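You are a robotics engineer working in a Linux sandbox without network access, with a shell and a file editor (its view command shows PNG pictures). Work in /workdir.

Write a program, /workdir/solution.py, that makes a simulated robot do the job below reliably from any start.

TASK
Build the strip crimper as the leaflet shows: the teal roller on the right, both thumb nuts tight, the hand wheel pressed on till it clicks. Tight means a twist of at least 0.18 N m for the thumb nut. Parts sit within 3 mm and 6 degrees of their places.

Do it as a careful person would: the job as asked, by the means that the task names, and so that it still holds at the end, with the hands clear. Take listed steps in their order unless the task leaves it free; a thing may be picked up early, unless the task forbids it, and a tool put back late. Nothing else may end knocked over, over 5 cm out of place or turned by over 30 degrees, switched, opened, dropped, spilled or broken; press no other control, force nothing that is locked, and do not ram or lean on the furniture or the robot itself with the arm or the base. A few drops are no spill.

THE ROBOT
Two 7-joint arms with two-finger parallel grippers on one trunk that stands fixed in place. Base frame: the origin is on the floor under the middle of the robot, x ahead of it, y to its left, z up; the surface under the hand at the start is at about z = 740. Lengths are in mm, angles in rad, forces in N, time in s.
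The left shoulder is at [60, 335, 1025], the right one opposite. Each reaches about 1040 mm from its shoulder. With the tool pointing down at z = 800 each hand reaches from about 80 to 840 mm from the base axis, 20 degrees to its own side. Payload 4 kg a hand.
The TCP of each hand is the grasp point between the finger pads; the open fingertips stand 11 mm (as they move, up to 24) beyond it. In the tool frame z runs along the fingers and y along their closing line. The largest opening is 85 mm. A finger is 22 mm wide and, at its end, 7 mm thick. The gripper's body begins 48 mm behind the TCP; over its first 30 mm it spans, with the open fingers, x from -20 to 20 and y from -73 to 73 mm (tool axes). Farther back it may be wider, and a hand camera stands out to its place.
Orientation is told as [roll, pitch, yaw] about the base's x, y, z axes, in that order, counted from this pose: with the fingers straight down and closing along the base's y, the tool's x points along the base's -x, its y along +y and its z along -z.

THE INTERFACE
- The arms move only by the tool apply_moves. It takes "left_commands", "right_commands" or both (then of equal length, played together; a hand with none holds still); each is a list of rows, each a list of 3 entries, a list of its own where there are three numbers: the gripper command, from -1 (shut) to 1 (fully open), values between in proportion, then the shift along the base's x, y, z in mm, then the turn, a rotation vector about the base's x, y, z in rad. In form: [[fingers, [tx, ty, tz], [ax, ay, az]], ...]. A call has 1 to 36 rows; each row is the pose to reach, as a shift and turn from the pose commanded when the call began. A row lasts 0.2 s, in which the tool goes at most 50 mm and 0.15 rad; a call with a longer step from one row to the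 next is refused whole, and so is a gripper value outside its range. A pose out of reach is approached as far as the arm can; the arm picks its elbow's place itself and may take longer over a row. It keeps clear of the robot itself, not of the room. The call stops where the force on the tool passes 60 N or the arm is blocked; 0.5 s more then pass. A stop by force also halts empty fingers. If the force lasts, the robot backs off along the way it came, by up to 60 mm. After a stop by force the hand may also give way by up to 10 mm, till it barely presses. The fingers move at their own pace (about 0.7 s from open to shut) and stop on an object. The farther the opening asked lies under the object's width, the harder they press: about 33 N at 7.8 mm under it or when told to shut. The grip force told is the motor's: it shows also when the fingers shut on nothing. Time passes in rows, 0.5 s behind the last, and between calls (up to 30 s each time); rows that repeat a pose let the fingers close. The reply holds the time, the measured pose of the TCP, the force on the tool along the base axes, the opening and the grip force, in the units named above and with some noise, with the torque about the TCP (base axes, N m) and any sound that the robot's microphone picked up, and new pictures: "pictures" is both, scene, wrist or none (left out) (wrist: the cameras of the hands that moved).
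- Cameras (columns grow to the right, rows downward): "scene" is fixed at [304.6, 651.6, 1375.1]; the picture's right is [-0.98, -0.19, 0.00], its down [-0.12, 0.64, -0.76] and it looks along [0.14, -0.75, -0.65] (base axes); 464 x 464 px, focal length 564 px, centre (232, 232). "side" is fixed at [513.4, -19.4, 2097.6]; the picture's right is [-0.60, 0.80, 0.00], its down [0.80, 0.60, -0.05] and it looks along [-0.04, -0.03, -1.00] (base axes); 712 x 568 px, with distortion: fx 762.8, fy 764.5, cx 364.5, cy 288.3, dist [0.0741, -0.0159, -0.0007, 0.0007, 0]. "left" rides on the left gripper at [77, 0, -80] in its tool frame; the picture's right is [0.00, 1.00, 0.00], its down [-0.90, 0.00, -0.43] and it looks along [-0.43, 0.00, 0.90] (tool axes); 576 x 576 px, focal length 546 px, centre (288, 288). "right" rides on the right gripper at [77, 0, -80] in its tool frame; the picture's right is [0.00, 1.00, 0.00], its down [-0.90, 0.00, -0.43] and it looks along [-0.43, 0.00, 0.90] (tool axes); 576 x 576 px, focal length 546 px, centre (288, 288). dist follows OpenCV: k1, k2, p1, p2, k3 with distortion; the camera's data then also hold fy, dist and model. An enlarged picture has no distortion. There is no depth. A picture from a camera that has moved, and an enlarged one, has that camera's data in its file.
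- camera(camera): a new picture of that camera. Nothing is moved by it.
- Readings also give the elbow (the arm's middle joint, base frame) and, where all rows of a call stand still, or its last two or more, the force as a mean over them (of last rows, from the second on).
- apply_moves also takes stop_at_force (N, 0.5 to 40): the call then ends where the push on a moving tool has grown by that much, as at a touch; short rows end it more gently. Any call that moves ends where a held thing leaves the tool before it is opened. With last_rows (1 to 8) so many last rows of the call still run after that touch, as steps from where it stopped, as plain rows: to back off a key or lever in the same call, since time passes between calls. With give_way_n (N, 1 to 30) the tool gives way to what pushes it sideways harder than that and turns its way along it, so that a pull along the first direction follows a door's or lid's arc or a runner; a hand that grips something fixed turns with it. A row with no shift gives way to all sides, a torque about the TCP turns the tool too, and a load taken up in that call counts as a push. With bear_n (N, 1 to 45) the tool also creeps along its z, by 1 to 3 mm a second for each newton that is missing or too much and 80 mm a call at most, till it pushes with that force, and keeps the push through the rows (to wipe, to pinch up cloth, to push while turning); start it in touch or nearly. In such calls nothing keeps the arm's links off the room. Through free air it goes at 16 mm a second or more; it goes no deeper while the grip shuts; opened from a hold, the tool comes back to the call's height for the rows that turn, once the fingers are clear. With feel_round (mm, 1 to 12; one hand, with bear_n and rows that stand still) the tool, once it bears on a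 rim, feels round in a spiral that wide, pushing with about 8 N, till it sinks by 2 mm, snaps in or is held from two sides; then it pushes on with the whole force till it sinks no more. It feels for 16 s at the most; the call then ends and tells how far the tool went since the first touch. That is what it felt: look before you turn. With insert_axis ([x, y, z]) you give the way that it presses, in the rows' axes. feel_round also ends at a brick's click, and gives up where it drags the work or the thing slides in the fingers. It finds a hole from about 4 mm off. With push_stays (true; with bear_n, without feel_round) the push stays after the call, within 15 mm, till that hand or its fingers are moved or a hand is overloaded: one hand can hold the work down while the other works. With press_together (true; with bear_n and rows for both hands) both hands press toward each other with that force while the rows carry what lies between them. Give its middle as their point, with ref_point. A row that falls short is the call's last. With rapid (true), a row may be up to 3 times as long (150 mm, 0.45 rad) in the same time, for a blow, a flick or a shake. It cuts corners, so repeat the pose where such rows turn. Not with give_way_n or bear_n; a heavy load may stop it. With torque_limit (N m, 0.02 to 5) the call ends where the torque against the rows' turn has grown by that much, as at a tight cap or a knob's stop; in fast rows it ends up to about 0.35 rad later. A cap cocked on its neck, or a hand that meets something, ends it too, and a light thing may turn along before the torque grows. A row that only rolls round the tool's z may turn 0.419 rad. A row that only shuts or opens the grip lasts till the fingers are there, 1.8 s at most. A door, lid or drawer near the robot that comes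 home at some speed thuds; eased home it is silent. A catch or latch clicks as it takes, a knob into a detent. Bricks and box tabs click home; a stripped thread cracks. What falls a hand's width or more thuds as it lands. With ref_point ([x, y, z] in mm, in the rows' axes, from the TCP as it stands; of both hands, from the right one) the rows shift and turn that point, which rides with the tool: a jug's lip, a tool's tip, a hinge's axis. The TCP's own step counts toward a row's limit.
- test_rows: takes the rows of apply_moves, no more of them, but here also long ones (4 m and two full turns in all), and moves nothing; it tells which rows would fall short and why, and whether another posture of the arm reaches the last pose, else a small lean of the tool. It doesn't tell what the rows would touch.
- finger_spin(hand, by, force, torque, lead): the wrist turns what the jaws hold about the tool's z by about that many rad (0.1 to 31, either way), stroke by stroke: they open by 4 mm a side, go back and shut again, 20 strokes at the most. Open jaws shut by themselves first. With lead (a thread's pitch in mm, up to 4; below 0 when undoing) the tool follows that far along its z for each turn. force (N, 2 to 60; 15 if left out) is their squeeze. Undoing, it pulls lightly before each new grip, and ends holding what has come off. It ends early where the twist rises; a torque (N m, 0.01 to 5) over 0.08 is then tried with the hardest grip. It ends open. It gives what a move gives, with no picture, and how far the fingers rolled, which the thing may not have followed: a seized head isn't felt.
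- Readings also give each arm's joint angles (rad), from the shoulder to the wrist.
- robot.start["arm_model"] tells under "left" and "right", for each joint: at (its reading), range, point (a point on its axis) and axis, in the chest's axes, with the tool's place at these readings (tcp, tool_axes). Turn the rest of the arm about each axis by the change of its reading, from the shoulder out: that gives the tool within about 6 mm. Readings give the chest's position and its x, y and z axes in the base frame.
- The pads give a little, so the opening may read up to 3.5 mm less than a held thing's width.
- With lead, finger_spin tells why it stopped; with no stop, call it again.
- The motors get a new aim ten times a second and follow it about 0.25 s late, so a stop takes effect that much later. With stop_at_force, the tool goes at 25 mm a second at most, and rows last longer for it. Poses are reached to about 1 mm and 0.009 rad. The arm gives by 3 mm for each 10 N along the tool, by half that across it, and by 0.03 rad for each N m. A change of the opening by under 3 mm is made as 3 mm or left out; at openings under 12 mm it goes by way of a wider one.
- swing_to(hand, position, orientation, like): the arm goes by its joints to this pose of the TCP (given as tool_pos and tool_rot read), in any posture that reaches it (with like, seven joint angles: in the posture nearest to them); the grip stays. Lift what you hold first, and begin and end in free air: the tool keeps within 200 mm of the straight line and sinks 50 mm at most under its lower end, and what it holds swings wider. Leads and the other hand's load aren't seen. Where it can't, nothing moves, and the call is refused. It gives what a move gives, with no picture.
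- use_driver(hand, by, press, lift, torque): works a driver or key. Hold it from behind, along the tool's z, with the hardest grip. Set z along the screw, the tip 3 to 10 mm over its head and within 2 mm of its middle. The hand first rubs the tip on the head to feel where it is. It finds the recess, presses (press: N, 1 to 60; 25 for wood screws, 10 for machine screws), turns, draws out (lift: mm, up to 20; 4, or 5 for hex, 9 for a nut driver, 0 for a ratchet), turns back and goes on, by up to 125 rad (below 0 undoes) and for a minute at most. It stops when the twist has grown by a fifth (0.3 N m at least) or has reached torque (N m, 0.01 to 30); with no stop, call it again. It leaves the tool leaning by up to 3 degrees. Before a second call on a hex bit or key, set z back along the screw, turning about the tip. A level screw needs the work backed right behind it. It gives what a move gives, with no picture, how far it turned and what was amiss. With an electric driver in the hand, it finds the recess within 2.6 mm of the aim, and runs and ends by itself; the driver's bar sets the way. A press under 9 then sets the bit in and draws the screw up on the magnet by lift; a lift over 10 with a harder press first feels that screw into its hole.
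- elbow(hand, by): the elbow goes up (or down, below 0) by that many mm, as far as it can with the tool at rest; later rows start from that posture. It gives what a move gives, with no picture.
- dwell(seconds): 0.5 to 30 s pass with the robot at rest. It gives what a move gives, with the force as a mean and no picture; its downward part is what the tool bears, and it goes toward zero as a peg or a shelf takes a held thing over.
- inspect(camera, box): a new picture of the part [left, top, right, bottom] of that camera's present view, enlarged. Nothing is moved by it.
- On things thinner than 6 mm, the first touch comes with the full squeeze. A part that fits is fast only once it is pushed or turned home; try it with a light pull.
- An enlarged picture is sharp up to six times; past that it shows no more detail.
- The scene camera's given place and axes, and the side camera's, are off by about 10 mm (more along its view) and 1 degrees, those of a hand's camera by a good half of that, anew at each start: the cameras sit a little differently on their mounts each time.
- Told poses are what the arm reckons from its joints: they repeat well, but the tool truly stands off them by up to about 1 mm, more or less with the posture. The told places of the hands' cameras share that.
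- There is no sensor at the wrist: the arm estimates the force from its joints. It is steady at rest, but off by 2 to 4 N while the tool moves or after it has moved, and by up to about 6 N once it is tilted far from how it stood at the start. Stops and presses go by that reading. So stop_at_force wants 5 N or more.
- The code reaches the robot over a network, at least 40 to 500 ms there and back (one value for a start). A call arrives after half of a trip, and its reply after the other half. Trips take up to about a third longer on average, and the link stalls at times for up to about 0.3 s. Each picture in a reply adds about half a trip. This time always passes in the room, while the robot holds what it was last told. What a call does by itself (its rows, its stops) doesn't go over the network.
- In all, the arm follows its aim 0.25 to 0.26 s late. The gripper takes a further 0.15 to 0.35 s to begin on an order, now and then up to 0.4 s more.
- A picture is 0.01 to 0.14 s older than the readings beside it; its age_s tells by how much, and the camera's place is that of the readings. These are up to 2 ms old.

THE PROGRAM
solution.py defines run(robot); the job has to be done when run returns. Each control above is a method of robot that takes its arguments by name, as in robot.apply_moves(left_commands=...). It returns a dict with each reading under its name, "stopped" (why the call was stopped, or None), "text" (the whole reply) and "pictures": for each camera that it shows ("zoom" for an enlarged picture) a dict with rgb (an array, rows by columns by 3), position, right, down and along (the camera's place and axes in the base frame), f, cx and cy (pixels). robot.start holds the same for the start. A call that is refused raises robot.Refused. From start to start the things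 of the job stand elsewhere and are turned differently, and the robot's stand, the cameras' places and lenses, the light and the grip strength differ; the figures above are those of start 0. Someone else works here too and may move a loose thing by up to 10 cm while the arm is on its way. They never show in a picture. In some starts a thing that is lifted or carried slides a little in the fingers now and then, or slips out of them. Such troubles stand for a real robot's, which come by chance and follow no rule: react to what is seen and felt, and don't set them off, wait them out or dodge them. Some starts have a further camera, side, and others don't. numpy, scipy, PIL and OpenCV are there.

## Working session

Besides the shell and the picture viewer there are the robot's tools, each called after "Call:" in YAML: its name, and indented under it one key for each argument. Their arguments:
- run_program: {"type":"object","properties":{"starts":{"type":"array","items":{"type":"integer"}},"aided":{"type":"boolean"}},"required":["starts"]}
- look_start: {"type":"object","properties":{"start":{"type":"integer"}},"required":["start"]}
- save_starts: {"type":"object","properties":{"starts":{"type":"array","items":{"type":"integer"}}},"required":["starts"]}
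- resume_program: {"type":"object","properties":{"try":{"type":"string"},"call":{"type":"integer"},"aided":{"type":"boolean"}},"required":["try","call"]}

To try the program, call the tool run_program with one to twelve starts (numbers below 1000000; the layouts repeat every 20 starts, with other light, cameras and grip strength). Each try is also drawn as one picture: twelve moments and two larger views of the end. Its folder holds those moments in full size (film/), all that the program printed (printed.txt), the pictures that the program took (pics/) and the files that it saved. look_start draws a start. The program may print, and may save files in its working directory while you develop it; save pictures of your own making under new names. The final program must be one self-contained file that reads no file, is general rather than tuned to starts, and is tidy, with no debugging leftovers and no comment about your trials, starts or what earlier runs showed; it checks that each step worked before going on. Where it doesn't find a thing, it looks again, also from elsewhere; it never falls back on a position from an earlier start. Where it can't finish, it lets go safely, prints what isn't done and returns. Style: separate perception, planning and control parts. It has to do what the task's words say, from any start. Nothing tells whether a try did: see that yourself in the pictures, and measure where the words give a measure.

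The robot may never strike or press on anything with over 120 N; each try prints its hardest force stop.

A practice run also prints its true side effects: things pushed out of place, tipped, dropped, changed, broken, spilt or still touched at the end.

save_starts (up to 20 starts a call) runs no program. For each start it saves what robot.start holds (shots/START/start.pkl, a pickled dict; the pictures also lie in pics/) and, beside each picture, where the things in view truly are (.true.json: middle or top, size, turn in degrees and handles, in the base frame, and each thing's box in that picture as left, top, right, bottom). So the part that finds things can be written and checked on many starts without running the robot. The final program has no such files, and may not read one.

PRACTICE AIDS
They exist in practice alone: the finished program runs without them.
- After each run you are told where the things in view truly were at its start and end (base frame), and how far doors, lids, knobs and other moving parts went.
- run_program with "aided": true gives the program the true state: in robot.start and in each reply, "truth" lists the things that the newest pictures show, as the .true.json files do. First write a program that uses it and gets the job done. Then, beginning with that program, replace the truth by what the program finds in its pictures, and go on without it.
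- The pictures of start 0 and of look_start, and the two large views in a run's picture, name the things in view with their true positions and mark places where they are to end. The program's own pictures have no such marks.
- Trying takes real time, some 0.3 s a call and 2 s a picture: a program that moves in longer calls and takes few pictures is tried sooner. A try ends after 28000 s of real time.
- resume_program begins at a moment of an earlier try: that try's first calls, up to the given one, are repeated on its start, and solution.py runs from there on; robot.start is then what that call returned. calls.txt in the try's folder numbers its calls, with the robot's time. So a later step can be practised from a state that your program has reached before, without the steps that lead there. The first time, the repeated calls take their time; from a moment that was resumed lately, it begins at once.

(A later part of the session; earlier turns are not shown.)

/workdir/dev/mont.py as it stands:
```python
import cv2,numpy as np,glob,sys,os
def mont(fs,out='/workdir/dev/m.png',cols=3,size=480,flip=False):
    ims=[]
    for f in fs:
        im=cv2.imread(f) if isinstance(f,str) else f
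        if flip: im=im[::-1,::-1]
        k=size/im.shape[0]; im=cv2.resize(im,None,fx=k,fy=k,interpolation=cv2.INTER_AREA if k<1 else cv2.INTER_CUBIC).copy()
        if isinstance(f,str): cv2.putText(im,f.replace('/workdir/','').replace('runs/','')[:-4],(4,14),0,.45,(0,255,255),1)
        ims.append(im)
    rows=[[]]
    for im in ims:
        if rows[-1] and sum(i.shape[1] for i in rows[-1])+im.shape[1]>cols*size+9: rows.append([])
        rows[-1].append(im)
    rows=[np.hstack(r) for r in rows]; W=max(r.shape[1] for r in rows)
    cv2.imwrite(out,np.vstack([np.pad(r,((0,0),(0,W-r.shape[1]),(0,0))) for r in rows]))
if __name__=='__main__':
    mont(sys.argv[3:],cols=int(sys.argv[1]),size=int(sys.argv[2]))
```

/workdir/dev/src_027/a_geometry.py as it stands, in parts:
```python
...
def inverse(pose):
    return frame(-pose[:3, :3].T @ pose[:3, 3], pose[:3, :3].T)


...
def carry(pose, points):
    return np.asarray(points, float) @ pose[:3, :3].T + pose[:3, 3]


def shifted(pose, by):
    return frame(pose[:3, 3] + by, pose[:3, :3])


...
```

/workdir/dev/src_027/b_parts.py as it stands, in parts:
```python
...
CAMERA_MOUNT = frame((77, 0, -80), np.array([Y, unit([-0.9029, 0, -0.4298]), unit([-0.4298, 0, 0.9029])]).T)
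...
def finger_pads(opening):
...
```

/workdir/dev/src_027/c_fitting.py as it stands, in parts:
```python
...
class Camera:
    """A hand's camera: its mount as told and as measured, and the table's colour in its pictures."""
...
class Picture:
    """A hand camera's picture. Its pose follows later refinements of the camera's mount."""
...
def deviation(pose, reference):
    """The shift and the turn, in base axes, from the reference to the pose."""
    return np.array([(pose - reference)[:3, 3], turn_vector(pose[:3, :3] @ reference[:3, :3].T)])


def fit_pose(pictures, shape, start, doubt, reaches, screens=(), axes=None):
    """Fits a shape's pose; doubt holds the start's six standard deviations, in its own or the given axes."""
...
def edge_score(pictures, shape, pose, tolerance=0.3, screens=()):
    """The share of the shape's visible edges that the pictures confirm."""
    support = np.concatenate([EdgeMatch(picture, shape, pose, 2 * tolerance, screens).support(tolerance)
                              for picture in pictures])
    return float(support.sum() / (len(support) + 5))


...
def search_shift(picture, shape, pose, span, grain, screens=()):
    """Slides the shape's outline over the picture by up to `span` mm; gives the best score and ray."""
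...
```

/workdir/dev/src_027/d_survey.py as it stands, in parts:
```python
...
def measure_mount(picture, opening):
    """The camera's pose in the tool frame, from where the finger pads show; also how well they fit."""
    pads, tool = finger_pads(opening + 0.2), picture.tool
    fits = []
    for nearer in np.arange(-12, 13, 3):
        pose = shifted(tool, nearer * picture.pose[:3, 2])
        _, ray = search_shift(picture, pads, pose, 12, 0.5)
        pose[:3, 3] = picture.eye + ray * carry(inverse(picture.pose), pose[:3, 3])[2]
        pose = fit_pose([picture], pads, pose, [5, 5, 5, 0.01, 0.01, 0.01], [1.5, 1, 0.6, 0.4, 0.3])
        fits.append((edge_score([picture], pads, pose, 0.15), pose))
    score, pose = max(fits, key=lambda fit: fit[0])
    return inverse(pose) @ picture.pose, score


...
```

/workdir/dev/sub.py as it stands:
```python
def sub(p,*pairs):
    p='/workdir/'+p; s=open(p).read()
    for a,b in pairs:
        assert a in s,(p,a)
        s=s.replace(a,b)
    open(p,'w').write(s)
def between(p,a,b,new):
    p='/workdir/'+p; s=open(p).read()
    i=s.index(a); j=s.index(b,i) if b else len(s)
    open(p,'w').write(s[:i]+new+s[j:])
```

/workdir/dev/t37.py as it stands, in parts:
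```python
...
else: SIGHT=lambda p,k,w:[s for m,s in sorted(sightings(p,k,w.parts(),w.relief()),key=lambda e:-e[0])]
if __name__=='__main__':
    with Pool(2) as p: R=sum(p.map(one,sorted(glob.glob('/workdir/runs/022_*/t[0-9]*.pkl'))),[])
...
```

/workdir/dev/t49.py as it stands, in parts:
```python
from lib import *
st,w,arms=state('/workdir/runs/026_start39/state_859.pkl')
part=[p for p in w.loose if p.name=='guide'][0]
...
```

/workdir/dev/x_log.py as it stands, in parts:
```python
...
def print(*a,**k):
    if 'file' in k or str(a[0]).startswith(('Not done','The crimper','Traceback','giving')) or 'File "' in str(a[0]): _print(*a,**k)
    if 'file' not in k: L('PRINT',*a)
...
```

```bash
cd /workdir; P=runs/027_start53/pics; python dev/mont.py 3 430 $P/011_zoom.png $P/018_zoom.png $P/024_zoom.png $P/037_zoom.png $P/044_zoom.png $P/050_zoom.png; cat $P/011_zoom.json; ls $P | wc -l; for f in runs/02[3467]_start*/log.txt; do echo $f $(grep "mount" $f | grep -v refined | head -6 | awk '{print $4}') $(grep refined $f | sed 's/.*refined//' | tr -s ' ' | head -3); done
```

```text
{"position": [451.0, -340.1, 1112.4], "right": [0.9651, 0.2616, -0.0039], "down": [0.238, -0.8718, 0.428], "along": [0.1085, -0.414, -0.9038], "f": 546.2, "cx": 288.0, "cy": 288.0, "age_s": 0.042}168
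runs/023_start21/log.txt 0.89 0.86 0.82 0.81 0.81 0.86 True mount [-2.2 -3. -7.2 0.3 0.1 -0.2] told [ 0.1 -0. 0. -0. -0.1 -0. ] True mount [-7.8 -4.6 0.5 0.3 0. 0.6] told [ 4.2 -0.1 2. 0. -0. -0.1]
runs/023_start23/log.txt 0.86 0.84 0.58 0.91 0.85 0.91 True mount [ 1.8 -3.3 -0.5 -0.1 -0.1 0.2] told [-0.1 0. -0.1 -0. -0. 0. ] True mount [ 1.9 0.7 -8.5 -0.7 -0.2 0.3] told [ 0.1 0.2 -0.1 0. -0.1 0. ]
runs/023_start26/log.txt 0.83 0.89 0.88 0.84 0.77 0.86 True mount [-4.5 -4.2 4.5 -0.3 0.1 0.1] told [-0. -0.1 -0.1 -0. -0. 0. ] True mount [ 1.4 -8.5 -3.7 0.4 0.8 0.1] told [-0. -0.1 -0.1 0. -0. -0. ]
runs/023_start28/log.txt 0.93 0.73 0.88 0.92 0.84 0.78 True mount [ 5.4 -2. -5.6 -0.1 0.4 -0.6] told [ 0. -0.1 0. -0. -0. -0.1] True mount [ 5.3 -3.7 -1.6 0.1 -0.5 0.1] told [-0.1 -0.1 -0. -0. -0. -0.1]
runs/023_start32/log.txt 0.63 0.83 0.92 0.86 0.78 0.88 True mount [ 0.1 2.2 1.2 -0.2 -0.3 -0.5] told [-0.1 0. -0.3 0. -0. -0. ] True mount [ 4.1 -2.3 -8.2 0.1 -0.4 -0.3] told [-0.1 0. -0.1 -0. -0. -0. ]
runs/023_start33/log.txt 0.78 0.67 0.68 0.91 0.86 0.88 True mount [-0.7 -0.6 3.4 -0.1 -0. 0. ] told [ 0.1 -0. -0.1 -0. -0. 0. ] True mount [-3.3 -2.5 -1.2 -0. 0.1 -0.3] told [ 0.1 -0.1 0.1 -0. -0. 0. ]
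runs/023_start34/log.txt 0.91 0.83 0.85 0.88 0.53 0.76 True mount [ 5.1 -1. -11.3 -0.2 -0. 0.1] told [-0.2 0.1 -0. -0. -0.1 -0. ] True mount [-0.1 -3.9 8.4 0.3 -0.5 0.4] told [ 0.1 -0.3 0.1 -0. -0.1 -0.1]
runs/023_start35/log.txt 0.84 0.84 0.92 0.91 0.85 0.85 True mount [ 3.8 6. 3.2 0.1 -0.1 -0. ] told [-0.1 0. 0.1 0. -0. -0. ] True mount [-3.6 -4.4 2.5 -0.3 0. 0.2] told [-0. -0.1 -0.1 -0. -0. 0. ]
runs/024_start34/log.txt 0.91 0.76 0.87 0.87 0.50 0.75 True mount [ 5.1 -1. -11.3 -0.2 0. 0.1] told [-0.2 -0. 0. -0. -0. -0. ] True mount [-0.2 -3.8 8.4 0.3 -0.4 0.5] told [-0.1 -0. 0. 0. -0. -0. ]
runs/024_start37/log.txt 0.77 0.90 0.81 0.90 0.85 0.82 True mount [-4.4 -0.8 -0.2 -0.1 -0.2 -0.4] told [-0.1 -0.1 -0.1 0. -0. -0.1] True mount [ 4.2 -5.2 -2.6 -0.3 0.2 -0.4] told [-0.1 -0.1 -0.2 -0. -0. -0.1]
runs/024_start38/log.txt 0.93 0.88 0.90 0.91 0.85 0.90 True mount [-0.4 1.9 4.4 0.3 -0.3 0. ] told [-0.1 0.1 0. -0. -0. 0.1] True mount [-0. -1.1 -7.3 0.1 0.2 -0.7] told [-0.1 -0. -0.1 -0. -0. 0.1]
runs/024_start39/log.txt 0.93 0.87 0.92 0.83 0.89 0.91 True mount [-0.9 1.1 -6.8 0.2 -0.3 0.3] told [ 0.1 -0.1 -0.1 0. -0. 0. ] True mount [-3.5 -0.7 -5.3 0.2 0.2 0.3] told [-0.3 -0.1 0.1 -0. -0. 0. ]
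runs/024_start40/log.txt 0.76 0.89 0.84 0.80 0.82 0.80 True mount [-1.6 0.5 -1.5 -0.2 -0.3 0. ] told [ 0.1 -0.1 -0.1 -0. -0. 0. ] True mount [-7.7 -0.1 3.2 0.2 -0.2 0.1] told [-0.1 -0. 0. -0. -0. 0. ]
runs/024_start42/log.txt 0.74 0.86 0.89 0.80 0.73 0.66 True mount [ 9. -2.7 6.2 0.6 0.1 -0. ] told [-0.1 0.1 -0.1 0. -0. -0. ] True mount [ 3. -0.5 6.6 0. -0.5 -0.4] told [-0.1 0.1 -0.1 -0. -0. 0. ]
runs/024_start45/log.txt 0.69 0.84 0.90 0.91 0.91 0.86 True mount [ 1.7 0.3 -2.6 -0.4 0. -0.1] told [-0.1 0.1 0. -0.1 0. -0. ] True mount [-2.8 -0.6 2.1 0.2 -0. 0. ] told [ 0. 0.1 0. -0. -0. 0. ]
runs/024_start47/log.txt 0.84 0.82 0.86 0.78 0.73 0.89 True mount [-5.4 -1.9 10.1 -0.4 -0.2 -0.3] told [-0. -0.1 0.1 -0. -0. 0. ] True mount [ 0.8 2. -8.2 0.5 -0.4 -0.1] told [-0.2 0. -0. 0. -0. 0. ]
runs/026_start38/log.txt 0.92 0.89 0.90 0.91 0.84 0.90 True mount [-0.3 2.1 4.4 0.4 -0.3 0.1] told [-0.1 0.1 -0. 0. -0. 0.1] True mount [-0. -1. -7.3 0.1 0.2 -0.6] told [-0. 0.1 0.1 0. -0. 0.1]
runs/026_start39/log.txt 0.93 0.87 0.92 0.84 0.89 0.90 True mount [-0.8 1.1 -6.8 0.2 -0.3 0.3] told [ 0. 0. -0.1 0. -0. 0. ] True mount [-3.8 -0.8 -5.2 0.2 0.3 0.3] told [-0.1 -0.1 -0.1 -0.1 0. 0. ]
runs/026_start40/log.txt 0.75 0.89 0.80 0.80 0.82 0.80 True mount [-1.5 0.7 -1.4 -0.1 -0.3 0.1] told [ 0.1 -0.1 -0.1 0. -0. 0. ] True mount [-7.7 -0.1 3.3 0.2 -0.2 0.1] told [ 0.1 0.1 0.1 0. -0.1 0.1]
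runs/026_start42/log.txt 0.74 0.87 0.87 0.78 0.73 0.66 True mount [ 9.2 -2.7 6.3 0.7 0. 0. ] told [-0. 0.1 0. 0. -0. -0. ] True mount [ 3. -0.4 6.5 0. -0.5 -0.3] told [-0.1 0. 0. 0. 0. -0. ]
runs/026_start44/log.txt 0.92 0.87 0.89 0.92 0.87 0.93 True mount [-2.4 1.7 -1.4 -0.1 -0.3 -0.4] told [-0.1 0. -0.2 -0. -0. 0. ] True mount [ 6.6 -2.5 -7.3 -0.3 -0.6 0.1] told [ 0.1 0. -0. 0. -0. 0. ]
runs/026_start46/log.txt 0.80 0.83 0.87 0.76 0.80 0.77 True mount [ 0.4 -0.2 -0.3 0.1 -0.4 0.1] told [-0.2 0. -0.1 -0. -0. -0. ] True mount [-5.7 -3.8 4.4 0.2 -0.2 -0.2] told [-0.2 -0.1 -0. 0. -0.1 -0.1]
runs/026_start48/log.txt 0.88 0.81 0.90 0.81 0.76 0.82 True mount [ 0.3 2.9 -6.1 -0.2 -0.1 0.9] told [-0.1 0.1 -0. 0. -0. -0.1] True mount [-0.2 1. 7.8 0.4 0.3 0.1] told [-0.1 -0.1 -0. -0. -0.1 -0.1]
runs/026_start49/log.txt 0.62 0.55 0.55 0.85 0.83 0.87 True mount [-5. -0.8 12.4 0.4 0.1 -0. ] told [-0.1 0. -0. 0. -0. 0. ] True mount [ 0.6 -2.9 0.2 0.1 -0.6 0.1] told [-0.2 -0.1 -0.1 -0. -0. 0. ]
runs/027_start50/log.txt 0.82 0.86 0.89 0.85 0.84 0.84 True mount [-3.1 5.3 -0.8 -0.1 -0.3 -0.1] told [ 0. 0.1 -0. 0. -0. -0.1] True mount [-2.7 4.3 1.6 0.1 0.5 -0. ] told [-0.1 0.1 0.1 0. -0. -0.1]
runs/027_start51/log.txt 0.79 0.75 0.88 0.83 0.82 0.89 True mount [ 2.3 1.2 -4.5 0.1 -0.1 -0.3] told [ 0.1 0. -0.1 0. -0. -0.1] True mount [-6.2 -1.7 4.8 -0.3 -0.2 0.3] told [ 0. 0.1 -0. 0. -0.1 -0. ]
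runs/027_start52/log.txt 0.91 0.85 0.87 0.86 0.89 0.88 True mount [-1.7 1.8 2.6 0.4 0.2 -0.4] told [ 0. 0. 0. 0. -0.1 -0. ] True mount [-1.8 -4.5 5.7 0.2 0. -0. ] told [-0. -0. 0.2 -0. -0. -0.1]
runs/027_start53/log.txt 0.37 0.40 0.41 0.87 0.83 0.84
runs/027_start54/log.txt 0.85 0.86 0.91 0.88 0.81 0.87 True mount [-0.7 -1. -3.6 0.1 -0. 0.2] told [-0. 0.1 0. -0. -0. 0. ] True mount [-2.7 2.3 1.4 0.4 0.2 -0.1] told [ 0. -0.2 -0. -0. -0.1 -0. ]
runs/027_start55/log.txt 0.86 0.72 0.78 0.93 0.86 0.91 True mount [ 4.6 -0.6 4.1 -0.2 0.4 -0.4] told [-0.1 0. 0.1 0. -0.1 -0. ] True mount [ 3.5 4.5 4.5 0.1 -0.5 -0.1] told [-0.1 0.3 0.1 0. -0. 0. ]
runs/027_start56/log.txt 0.82 0.82 0.86 0.87 0.82 0.86 True mount [-7.1 6.7 5.7 -0.4 -0.3 0.4] told [-0.2 0.1 -0.2 0. -0. 0. ] True mount [ 1.1 -6.2 -9.5 -0.1 0.1 0.4] told [ 0. -0.1 -0.1 -0. -0. 0. ]
runs/027_start57/log.txt 0.83 0.89 0.85 0.84 0.85 0.82 True mount [-4.4 -1.4 -1.6 -0.7 0.1 -0. ] told [-0.1 0.2 0. -0. -0. -0. ] True mount [-1.3 1. -1.2 -0.4 -0.4 0.3] told [-0.1 0. 0.2 -0. -0. 0. ]
```

View /workdir/dev/m.png

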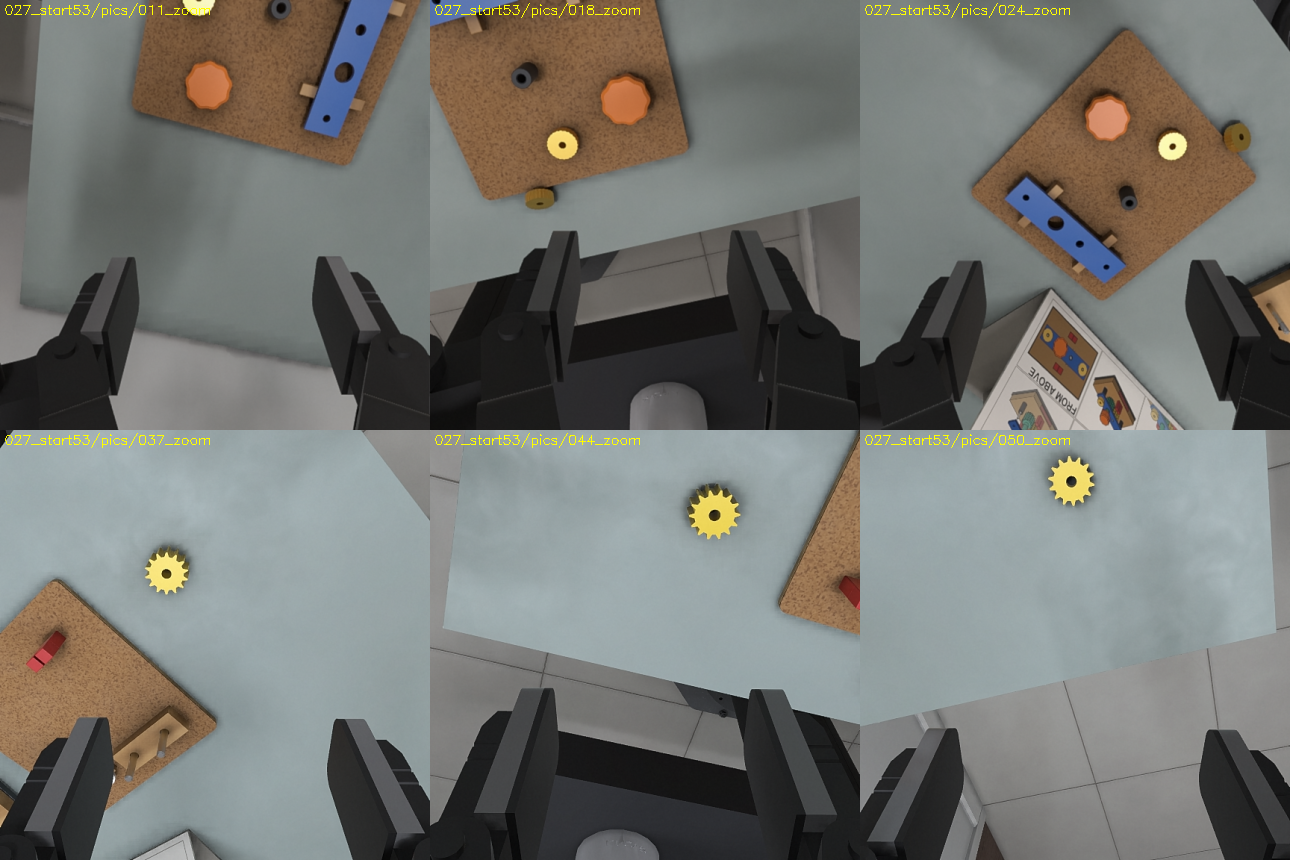

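```bash
cd /workdir/dev; cat > t50.py <<'E'
from lib import *
import time
from multiprocessing import Pool
def load(run):
    Z_=sorted(glob.glob(run+'/pics/*_zoom.png'))[:6]
    ops=[float(l.split()[4]) for l in open(run+'/log.txt') if ' mount ' in l and 'refined' not in l][:6]
    pics=[]
    for f in Z_:
        d=json.load(open(f[:-3]+'json')); d['rgb']=cv2.imread(f)[:,:,::-1]; pics.append(Picture(d,Camera(CAMERA_MOUNT)))
    return pics,ops
def scan(picture,opening):
    pads, tool = finger_pads(opening + 0.2), picture.tool
    out=[]
    for nearer in np.arange(-30, 31, 2):
        pose = shifted(tool, nearer * picture.pose[:3, 2])
        s, ray = search_shift(picture, pads, pose, 22, 0.5)
        pose[:3, 3] = picture.eye + ray * carry(inverse(picture.pose), pose[:3, 3])[2]
        pose = fit_pose([picture], pads, pose, [5, 5, 5, 0.01, 0.01, 0.01], [1.5, 1, 0.6, 0.4, 0.3])
        out.append((nearer,s,edge_score([picture], pads, pose, 0.15),(deviation(inverse(pose) @ picture.pose,CAMERA_MOUNT).ravel()*[1,1,1,57,57,57]).round(1)))
    return out
if __name__=='__main__':
  for run,idx in (('027_start53',(0,1,2,3)),('026_start49',(0,1,2))):
    pics,ops=load('/workdir/runs/'+run)
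    for i in idx:
        t=time.process_time(); o=scan(pics[i],ops[i]); print(run,i,'%.1fs'%(time.process_time()-t),max(o,key=lambda e:e[2]))
        print('   ',' '.join('%d:%.2f/%.2f'%e[:3] for e in o))
E
python t50.py; ls ../shots | wc -l
```

```text
027_start53 0 2.2s (np.int64(12), np.float32(0.41335857), 0.8060401456116317, array([  2. ,  -4. , -14.7,  -0.2,  -0.2,   0.1]))
    -30:0.22/0.17 -28:0.27/0.22 -26:0.24/0.18 -24:0.25/0.19 -22:0.23/0.19 -20:0.23/0.19 -18:0.23/0.19 -16:0.23/0.16 -14:0.25/0.19 -12:0.24/0.18 -10:0.26/0.19 -8:0.27/0.20 -6:0.29/0.20 -4:0.29/0.24 -2:0.30/0.16 0:0.31/0.25 2:0.33/0.25 4:0.31/0.26 6:0.33/0.40 8:0.35/0.45 10:0.38/0.46 12:0.41/0.81 14:0.49/0.81 16:0.46/0.81 18:0.42/0.52 20:0.34/0.52 22:0.37/0.36 24:0.36/0.36 26:0.33/0.27 28:0.30/0.25 30:0.30/0.25
027_start53 1 1.8s (np.int64(14), np.float32(0.448669), 0.7814803804831273, array([  1.7,  -4.1, -14.5,  -0.2,  -0.2,   0. ]))
    -30:0.24/0.15 -28:0.24/0.20 -26:0.23/0.20 -24:0.24/0.20 -22:0.24/0.18 -20:0.24/0.18 -18:0.26/0.20 -16:0.22/0.20 -14:0.21/0.20 -12:0.24/0.19 -10:0.24/0.19 -8:0.26/0.23 -6:0.28/0.23 -4:0.27/0.25 -2:0.29/0.25 0:0.29/0.32 2:0.30/0.32 4:0.31/0.40 6:0.32/0.41 8:0.34/0.44 10:0.38/0.49 12:0.41/0.78 14:0.45/0.78 16:0.46/0.78 18:0.40/0.52 20:0.33/0.52 22:0.31/0.49 24:0.33/0.34 26:0.33/0.34 28:0.32/0.33 30:0.32/0.33
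027_start53 2 1.8s (np.int64(16), np.float32(0.432369), 0.8450768958668456, array([  1.8,  -3.9, -14.4,  -0.2,  -0.2,   0.1]))
    -30:0.26/0.18 -28:0.28/0.19 -26:0.26/0.21 -24:0.24/0.23 -22:0.28/0.23 -20:0.27/0.20 -18:0.26/0.20 -16:0.25/0.22 -14:0.25/0.19 -12:0.25/0.21 -10:0.29/0.20 -8:0.27/0.20 -6:0.29/0.22 -4:0.31/0.26 -2:0.30/0.26 0:0.29/0.24 2:0.31/0.29 4:0.31/0.30 6:0.31/0.47 8:0.34/0.51 10:0.36/0.52 12:0.39/0.84 14:0.43/0.84 16:0.43/0.85 18:0.37/0.56 20:0.34/0.35 22:0.34/0.35 24:0.33/0.33 26:0.29/0.28 28:0.27/0.28 30:0.28/0.24
027_start53 3 1.7s (np.int64(-12), np.float32(0.42758384), 0.8613670862530751, array([-0.7, -2.1,  7.7,  0.1,  0. , -0.3]))
    -30:0.33/0.32 -28:0.38/0.33 -26:0.36/0.36 -24:0.39/0.38 -22:0.35/0.37 -20:0.36/0.37 -18:0.40/0.42 -16:0.42/0.44 -14:0.45/0.44 -12:0.43/0.86 -10:0.46/0.86 -8:0.53/0.86 -6:0.54/0.86 -4:0.46/0.59 -2:0.38/0.58 0:0.33/0.44 2:0.34/0.30 4:0.29/0.30 6:0.27/0.25 8:0.26/0.19 10:0.23/0.16 12:0.20/0.16 14:0.19/0.19 16:0.19/0.15 18:0.18/0.12 20:0.19/0.22 22:0.18/0.09 24:0.19/0.16 26:0.18/0.14 28:0.18/0.11 30:0.17/0.09
026_start49 0 1.5s (np.int64(-14), np.float32(0.5454343), 0.8638549891764585, array([-5. , -0.9, 15. ,  0.3,  0.1, -0.1]))
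    -30:0.37/0.41 -28:0.42/0.46 -26:0.44/0.49 -24:0.47/0.48 -22:0.44/0.69 -20:0.46/0.86 -18:0.51/0.86 -16:0.60/0.86 -14:0.55/0.86 -12:0.44/0.62 -10:0.38/0.46 -8:0.34/0.46 -6:0.31/0.34 -4:0.29/0.30 -2:0.27/0.23 0:0.24/0.24 2:0.23/0.20 4:0.22/0.25 6:0.24/0.19 8:0.21/0.14 10:0.16/0.10 12:0.17/0.18 14:0.15/0.11 16:0.15/0.18 18:0.15/0.18 20:0.16/0.10 22:0.16/0.11 24:0.16/0.16 26:0.16/0.17 28:0.17/0.13 30:0.17/0.13
026_start49 1 1.6s (np.int64(-14), np.float32(0.460895), 0.8039161201262791, array([-5. , -0.9, 15.1,  0.3,  0. , -0.1]))
    -30:0.35/0.45 -28:0.36/0.42 -26:0.38/0.42 -24:0.38/0.42 -22:0.38/0.80 -20:0.42/0.80 -18:0.44/0.80 -16:0.50/0.80 -14:0.46/0.80 -12:0.41/0.53 -10:0.33/0.53 -8:0.30/0.36 -6:0.27/0.36 -4:0.27/0.27 -2:0.25/0.26 0:0.24/0.25 2:0.22/0.24 4:0.22/0.23 6:0.22/0.21 8:0.20/0.21 10:0.21/0.20 12:0.20/0.18 14:0.19/0.18 16:0.18/0.16 18:0.17/0.16 20:0.18/0.16 22:0.19/0.16 24:0.18/0.17 26:0.18/0.15 28:0.14/0.16 30:0.15/0.16
026_start49 2 1.4s (np.int64(-12), np.float32(0.4275207), 0.8803913312958792, array([-5. , -0.9, 15. ,  0.4,  0.1, -0.1]))
    -30:0.36/0.63 -28:0.37/0.65 -26:0.40/0.66 -24:0.42/0.67 -22:0.45/0.54 -20:0.47/0.88 -18:0.52/0.88 -16:0.60/0.88 -14:0.54/0.88 -12:0.43/0.88 -10:0.39/0.52 -8:0.35/0.46 -6:0.30/0.33 -4:0.29/0.31 -2:0.25/0.25 0:0.23/0.25 2:0.23/0.25 4:0.17/0.23 6:0.16/0.23 8:0.14/0.12 10:0.14/0.19 12:0.14/0.17 14:0.12/0.11 16:0.13/0.16 18:0.14/0.15 20:0.13/0.17 22:0.13/0.13 24:0.14/0.15 26:0.13/0.12 28:0.12/0.12 30:0.12/0.12
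23
```

```bash
cd /workdir/dev; cat > ed.py <<'E'
from sub import *
sub('src/d_survey.py',("np.arange(-12, 13, 3)","np.arange(-34, 35, 2)"),("search_shift(picture, pads, pose, 12, 0.5)","search_shift(picture, pads, pose, 24, 0.5)"))
E
python ed.py; ls ../shots ../shots/41 ../shots/41/pics; cat ../shots/41/pics/*left.true.json | head -c 900; grep -l dist ../runs/*/pics/000_{left,right}.json | wc -l
```

```text
../shots:
0
1
10
11
12
13
14
15
16
17
18
19
2
21
3
4
41
5
6
61
7
8
9

../shots/41:
pics
start.pkl

../shots/41/pics:
000_left.json
000_left.png
000_left.true.json
000_right.json
000_right.png
000_right.true.json
000_scene.json
000_scene.png
000_scene.true.json
000_side.json
000_side.png
000_side.true.json
{"time_s": 0.0, "things": [{"name": "crimper base", "centre": [385.0, 17.0, 775.0], "size": [160.0, 110.0, 69.0], "yaw": -122.0, "tilt": 0, "foot_top_z": [740.0, 809.0]}, {"name": "axle pin", "centre": [470.0, 340.0, 772.0], "size": [8.0, 8.0, 48.0], "yaw": -90.0, "tilt": 0, "foot_top_z": [748.0, 796.0], "box": [294, 44, 312, 65]}, {"name": "thick washer", "centre": [470.0, 246.0, 758.0], "size": [24.0, 24.0, 4.0], "yaw": -90.0, "tilt": 0, "foot_top_z": [756.0, 760.0], "box": [110, 29, 155, 76]}, {"name": "spacer", "centre": [604.0, -264.0, 753.0], "size": [16.0, 16.0, 27.0], "yaw": -10.0, "tilt": 0, "foot_top_z": [740.0, 767.0]}, {"name": "slotted strip guide", "centre": [330.0, 330.0, 767.0], "size": [24.0, 12.0, 38.0], "yaw": -90.0, "tilt": 0, "foot_top_z": [748.0, 786.0]}, {"name": "axle pin", "centre": [470.0, 295.0, 772.0], "size": [8.0, 8.0, 48.0], "yaw": -90.0, "tilt": 0, "foot_t0
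```

Call:
save_starts:
  starts: [5000,5001,5002,5003,5004,5005,5006,5007,5008,5009,5010,5011,5012,5013,5014,5015,5016,5017,5018,5019]

```text
shots/5000: start.pkl, pics/000_scene.true.json, pics/000_right.true.json, pics/000_left.true.json, pics/000_side.true.json
shots/5001: start.pkl, pics/000_scene.true.json, pics/000_right.true.json, pics/000_left.true.json, pics/000_side.true.json
shots/5002: start.pkl, pics/000_scene.true.json, pics/000_right.true.json, pics/000_left.true.json, pics/000_side.true.json
shots/5003: start.pkl, pics/000_scene.true.json, pics/000_right.true.json, pics/000_left.true.json, pics/000_side.true.json
shots/5004: start.pkl, pics/000_scene.true.json, pics/000_right.true.json, pics/000_left.true.json, pics/000_side.true.json
shots/5005: start.pkl, pics/000_scene.true.json, pics/000_right.true.json, pics/000_left.true.json, pics/000_side.true.json
shots/5006: start.pkl, pics/000_scene.true.json, pics/000_right.true.json, pics/000_left.true.json, pics/000_side.true.json
shots/5007: start.pkl, pics/000_scene.true.json, pics/000_right.true.json, pics/000_left.true.json, pics/000_side.true.json
shots/5008: start.pkl, pics/000_scene.true.json, pics/000_right.true.json, pics/000_left.true.json, pics/000_side.true.json
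shots/5009: start.pkl, pics/000_scene.true.json, pics/000_right.true.json, pics/000_left.true.json, pics/000_side.true.json
shots/5010: start.pkl, pics/000_scene.true.json, pics/000_right.true.json, pics/000_left.true.json, pics/000_side.true.json
shots/5011: start.pkl, pics/000_scene.true.json, pics/000_right.true.json, pics/000_left.true.json, pics/000_side.true.json
shots/5012: start.pkl, pics/000_scene.true.json, pics/000_right.true.json, pics/000_left.true.json, pics/000_side.true.json
shots/5013: start.pkl, pics/000_scene.true.json, pics/000_right.true.json, pics/000_left.true.json, pics/000_side.true.json
shots/5014: start.pkl, pics/000_scene.true.json, pics/000_right.true.json, pics/000_left.true.json, pics/000_side.true.json
shots/5015: start.pkl, pics/000_scene.true.json, pics/000_right.true.json, pics/000_left.true.json, pics/000_side.true.json
shots/5016: start.pkl, pics/000_scene.true.json, pics/000_right.true.json, pics/000_left.true.json, pics/000_side.true.json
shots/5017: start.pkl, pics/000_scene.true.json, pics/000_right.true.json, pics/000_left.true.json, pics/000_side.true.json
shots/5018: start.pkl, pics/000_scene.true.json, pics/000_right.true.json, pics/000_left.true.json, pics/000_side.true.json
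shots/5019: start.pkl, pics/000_scene.true.json, pics/000_right.true.json, pics/000_left.true.json, pics/000_side.true.json
```

Call:
save_starts:
  starts: [5020,5021,5022,5023,5024,5025,5026,5027,5028,5029,5030,5031,5032,5033,5034,5035,5036,5037,5038,5039]

```text
shots/5020: start.pkl, pics/000_scene.true.json, pics/000_right.true.json, pics/000_left.true.json, pics/000_side.true.json
shots/5021: start.pkl, pics/000_scene.true.json, pics/000_right.true.json, pics/000_left.true.json, pics/000_side.true.json
shots/5022: start.pkl, pics/000_scene.true.json, pics/000_right.true.json, pics/000_left.true.json, pics/000_side.true.json
shots/5023: start.pkl, pics/000_scene.true.json, pics/000_right.true.json, pics/000_left.true.json, pics/000_side.true.json
shots/5024: start.pkl, pics/000_scene.true.json, pics/000_right.true.json, pics/000_left.true.json, pics/000_side.true.json
shots/5025: start.pkl, pics/000_scene.true.json, pics/000_right.true.json, pics/000_left.true.json, pics/000_side.true.json
shots/5026: start.pkl, pics/000_scene.true.json, pics/000_right.true.json, pics/000_left.true.json, pics/000_side.true.json
shots/5027: start.pkl, pics/000_scene.true.json, pics/000_right.true.json, pics/000_left.true.json, pics/000_side.true.json
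shots/5028: start.pkl, pics/000_scene.true.json, pics/000_right.true.json, pics/000_left.true.json, pics/000_side.true.json
shots/5029: start.pkl, pics/000_scene.true.json, pics/000_right.true.json, pics/000_left.true.json, pics/000_side.true.json
shots/5030: start.pkl, pics/000_scene.true.json, pics/000_right.true.json, pics/000_left.true.json, pics/000_side.true.json
shots/5031: start.pkl, pics/000_scene.true.json, pics/000_right.true.json, pics/000_left.true.json, pics/000_side.true.json
shots/5032: start.pkl, pics/000_scene.true.json, pics/000_right.true.json, pics/000_left.true.json, pics/000_side.true.json
shots/5033: start.pkl, pics/000_scene.true.json, pics/000_right.true.json, pics/000_left.true.json, pics/000_side.true.json
shots/5034: start.pkl, pics/000_scene.true.json, pics/000_right.true.json, pics/000_left.true.json, pics/000_side.true.json
shots/5035: start.pkl, pics/000_scene.true.json, pics/000_right.true.json, pics/000_left.true.json, pics/000_side.true.json
shots/5036: start.pkl, pics/000_scene.true.json, pics/000_right.true.json, pics/000_left.true.json, pics/000_side.true.json
shots/5037: start.pkl, pics/000_scene.true.json, pics/000_right.true.json, pics/000_left.true.json, pics/000_side.true.json
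shots/5038: start.pkl, pics/000_scene.true.json, pics/000_right.true.json, pics/000_left.true.json, pics/000_side.true.json
shots/5039: start.pkl, pics/000_scene.true.json, pics/000_right.true.json, pics/000_left.true.json, pics/000_side.true.json
```

Call:
save_starts:
  starts: [5040,5041,5042,5043,5044,5045,5046,5047,5048,5049,5050,5051,5052,5053,5054,5055,5056,5057,5058,5059]

```text
shots/5040: start.pkl, pics/000_scene.true.json, pics/000_right.true.json, pics/000_left.true.json, pics/000_side.true.json
shots/5041: start.pkl, pics/000_scene.true.json, pics/000_right.true.json, pics/000_left.true.json, pics/000_side.true.json
shots/5042: start.pkl, pics/000_scene.true.json, pics/000_right.true.json, pics/000_left.true.json, pics/000_side.true.json
shots/5043: start.pkl, pics/000_scene.true.json, pics/000_right.true.json, pics/000_left.true.json, pics/000_side.true.json
shots/5044: start.pkl, pics/000_scene.true.json, pics/000_right.true.json, pics/000_left.true.json, pics/000_side.true.json
shots/5045: start.pkl, pics/000_scene.true.json, pics/000_right.true.json, pics/000_left.true.json, pics/000_side.true.json
shots/5046: start.pkl, pics/000_scene.true.json, pics/000_right.true.json, pics/000_left.true.json, pics/000_side.true.json
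shots/5047: start.pkl, pics/000_scene.true.json, pics/000_right.true.json, pics/000_left.true.json, pics/000_side.true.json
shots/5048: start.pkl, pics/000_scene.true.json, pics/000_right.true.json, pics/000_left.true.json, pics/000_side.true.json
shots/5049: start.pkl, pics/000_scene.true.json, pics/000_right.true.json, pics/000_left.true.json, pics/000_side.true.json
shots/5050: start.pkl, pics/000_scene.true.json, pics/000_right.true.json, pics/000_left.true.json, pics/000_side.true.json
shots/5051: start.pkl, pics/000_scene.true.json, pics/000_right.true.json, pics/000_left.true.json, pics/000_side.true.json
shots/5052: start.pkl, pics/000_scene.true.json, pics/000_right.true.json, pics/000_left.true.json, pics/000_side.true.json
shots/5053: start.pkl, pics/000_scene.true.json, pics/000_right.true.json, pics/000_left.true.json, pics/000_side.true.json
shots/5054: start.pkl, pics/000_scene.true.json, pics/000_right.true.json, pics/000_left.true.json, pics/000_side.true.json
shots/5055: start.pkl, pics/000_scene.true.json, pics/000_right.true.json, pics/000_left.true.json, pics/000_side.true.json
shots/5056: start.pkl, pics/000_scene.true.json, pics/000_right.true.json, pics/000_left.true.json, pics/000_side.true.json
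shots/5057: start.pkl, pics/000_scene.true.json, pics/000_right.true.json, pics/000_left.true.json, pics/000_side.true.json
shots/5058: start.pkl, pics/000_scene.true.json, pics/000_right.true.json, pics/000_left.true.json, pics/000_side.true.json
shots/5059: start.pkl, pics/000_scene.true.json, pics/000_right.true.json, pics/000_left.true.json, pics/000_side.true.json
```

Call:
save_starts:
  starts: [5060,5061,5062,5063,5064,5065,5066,5067,5068,5069,5070,5071,5072,5073,5074,5075,5076,5077,5078,5079]

```text
shots/5060: start.pkl, pics/000_scene.true.json, pics/000_right.true.json, pics/000_left.true.json, pics/000_side.true.json
shots/5061: start.pkl, pics/000_scene.true.json, pics/000_right.true.json, pics/000_left.true.json, pics/000_side.true.json
shots/5062: start.pkl, pics/000_scene.true.json, pics/000_right.true.json, pics/000_left.true.json, pics/000_side.true.json
shots/5063: start.pkl, pics/000_scene.true.json, pics/000_right.true.json, pics/000_left.true.json, pics/000_side.true.json
shots/5064: start.pkl, pics/000_scene.true.json, pics/000_right.true.json, pics/000_left.true.json, pics/000_side.true.json
shots/5065: start.pkl, pics/000_scene.true.json, pics/000_right.true.json, pics/000_left.true.json, pics/000_side.true.json
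shots/5066: start.pkl, pics/000_scene.true.json, pics/000_right.true.json, pics/000_left.true.json, pics/000_side.true.json
shots/5067: start.pkl, pics/000_scene.true.json, pics/000_right.true.json, pics/000_left.true.json, pics/000_side.true.json
shots/5068: start.pkl, pics/000_scene.true.json, pics/000_right.true.json, pics/000_left.true.json, pics/000_side.true.json
shots/5069: start.pkl, pics/000_scene.true.json, pics/000_right.true.json, pics/000_left.true.json, pics/000_side.true.json
shots/5070: start.pkl, pics/000_scene.true.json, pics/000_right.true.json, pics/000_left.true.json, pics/000_side.true.json
shots/5071: start.pkl, pics/000_scene.true.json, pics/000_right.true.json, pics/000_left.true.json, pics/000_side.true.json
shots/5072: start.pkl, pics/000_scene.true.json, pics/000_right.true.json, pics/000_left.true.json, pics/000_side.true.json
shots/5073: start.pkl, pics/000_scene.true.json, pics/000_right.true.json, pics/000_left.true.json, pics/000_side.true.json
shots/5074: start.pkl, pics/000_scene.true.json, pics/000_right.true.json, pics/000_left.true.json, pics/000_side.true.json
shots/5075: start.pkl, pics/000_scene.true.json, pics/000_right.true.json, pics/000_left.true.json, pics/000_side.true.json
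shots/5076: start.pkl, pics/000_scene.true.json, pics/000_right.true.json, pics/000_left.true.json, pics/000_side.true.json
shots/5077: start.pkl, pics/000_scene.true.json, pics/000_right.true.json, pics/000_left.true.json, pics/000_side.true.json
shots/5078: start.pkl, pics/000_scene.true.json, pics/000_right.true.json, pics/000_left.true.json, pics/000_side.true.json
shots/5079: start.pkl, pics/000_scene.true.json, pics/000_right.true.json, pics/000_left.true.json, pics/000_side.true.json
```

Call:
save_starts:
  starts: [5080,5081,5082,5083,5084,5085,5086,5087,5088,5089,5090,5091,5092,5093,5094,5095,5096,5097,5098,5099]

```text
shots/5080: start.pkl, pics/000_scene.true.json, pics/000_right.true.json, pics/000_left.true.json, pics/000_side.true.json
shots/5081: start.pkl, pics/000_scene.true.json, pics/000_right.true.json, pics/000_left.true.json, pics/000_side.true.json
shots/5082: start.pkl, pics/000_scene.true.json, pics/000_right.true.json, pics/000_left.true.json, pics/000_side.true.json
shots/5083: start.pkl, pics/000_scene.true.json, pics/000_right.true.json, pics/000_left.true.json, pics/000_side.true.json
shots/5084: start.pkl, pics/000_scene.true.json, pics/000_right.true.json, pics/000_left.true.json, pics/000_side.true.json
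shots/5085: start.pkl, pics/000_scene.true.json, pics/000_right.true.json, pics/000_left.true.json, pics/000_side.true.json
shots/5086: start.pkl, pics/000_scene.true.json, pics/000_right.true.json, pics/000_left.true.json, pics/000_side.true.json
shots/5087: start.pkl, pics/000_scene.true.json, pics/000_right.true.json, pics/000_left.true.json, pics/000_side.true.json
shots/5088: start.pkl, pics/000_scene.true.json, pics/000_right.true.json, pics/000_left.true.json, pics/000_side.true.json
shots/5089: start.pkl, pics/000_scene.true.json, pics/000_right.true.json, pics/000_left.true.json, pics/000_side.true.json
shots/5090: start.pkl, pics/000_scene.true.json, pics/000_right.true.json, pics/000_left.true.json, pics/000_side.true.json
shots/5091: start.pkl, pics/000_scene.true.json, pics/000_right.true.json, pics/000_left.true.json, pics/000_side.true.json
shots/5092: start.pkl, pics/000_scene.true.json, pics/000_right.true.json, pics/000_left.true.json, pics/000_side.true.json
shots/5093: start.pkl, pics/000_scene.true.json, pics/000_right.true.json, pics/000_left.true.json, pics/000_side.true.json
shots/5094: start.pkl, pics/000_scene.true.json, pics/000_right.true.json, pics/000_left.true.json, pics/000_side.true.json
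shots/5095: start.pkl, pics/000_scene.true.json, pics/000_right.true.json, pics/000_left.true.json, pics/000_side.true.json
shots/5096: start.pkl, pics/000_scene.true.json, pics/000_right.true.json, pics/000_left.true.json, pics/000_side.true.json
shots/5097: start.pkl, pics/000_scene.true.json, pics/000_right.true.json, pics/000_left.true.json, pics/000_side.true.json
shots/5098: start.pkl, pics/000_scene.true.json, pics/000_right.true.json, pics/000_left.true.json, pics/000_side.true.json
shots/5099: start.pkl, pics/000_scene.true.json, pics/000_right.true.json, pics/000_left.true.json, pics/000_side.true.json
```

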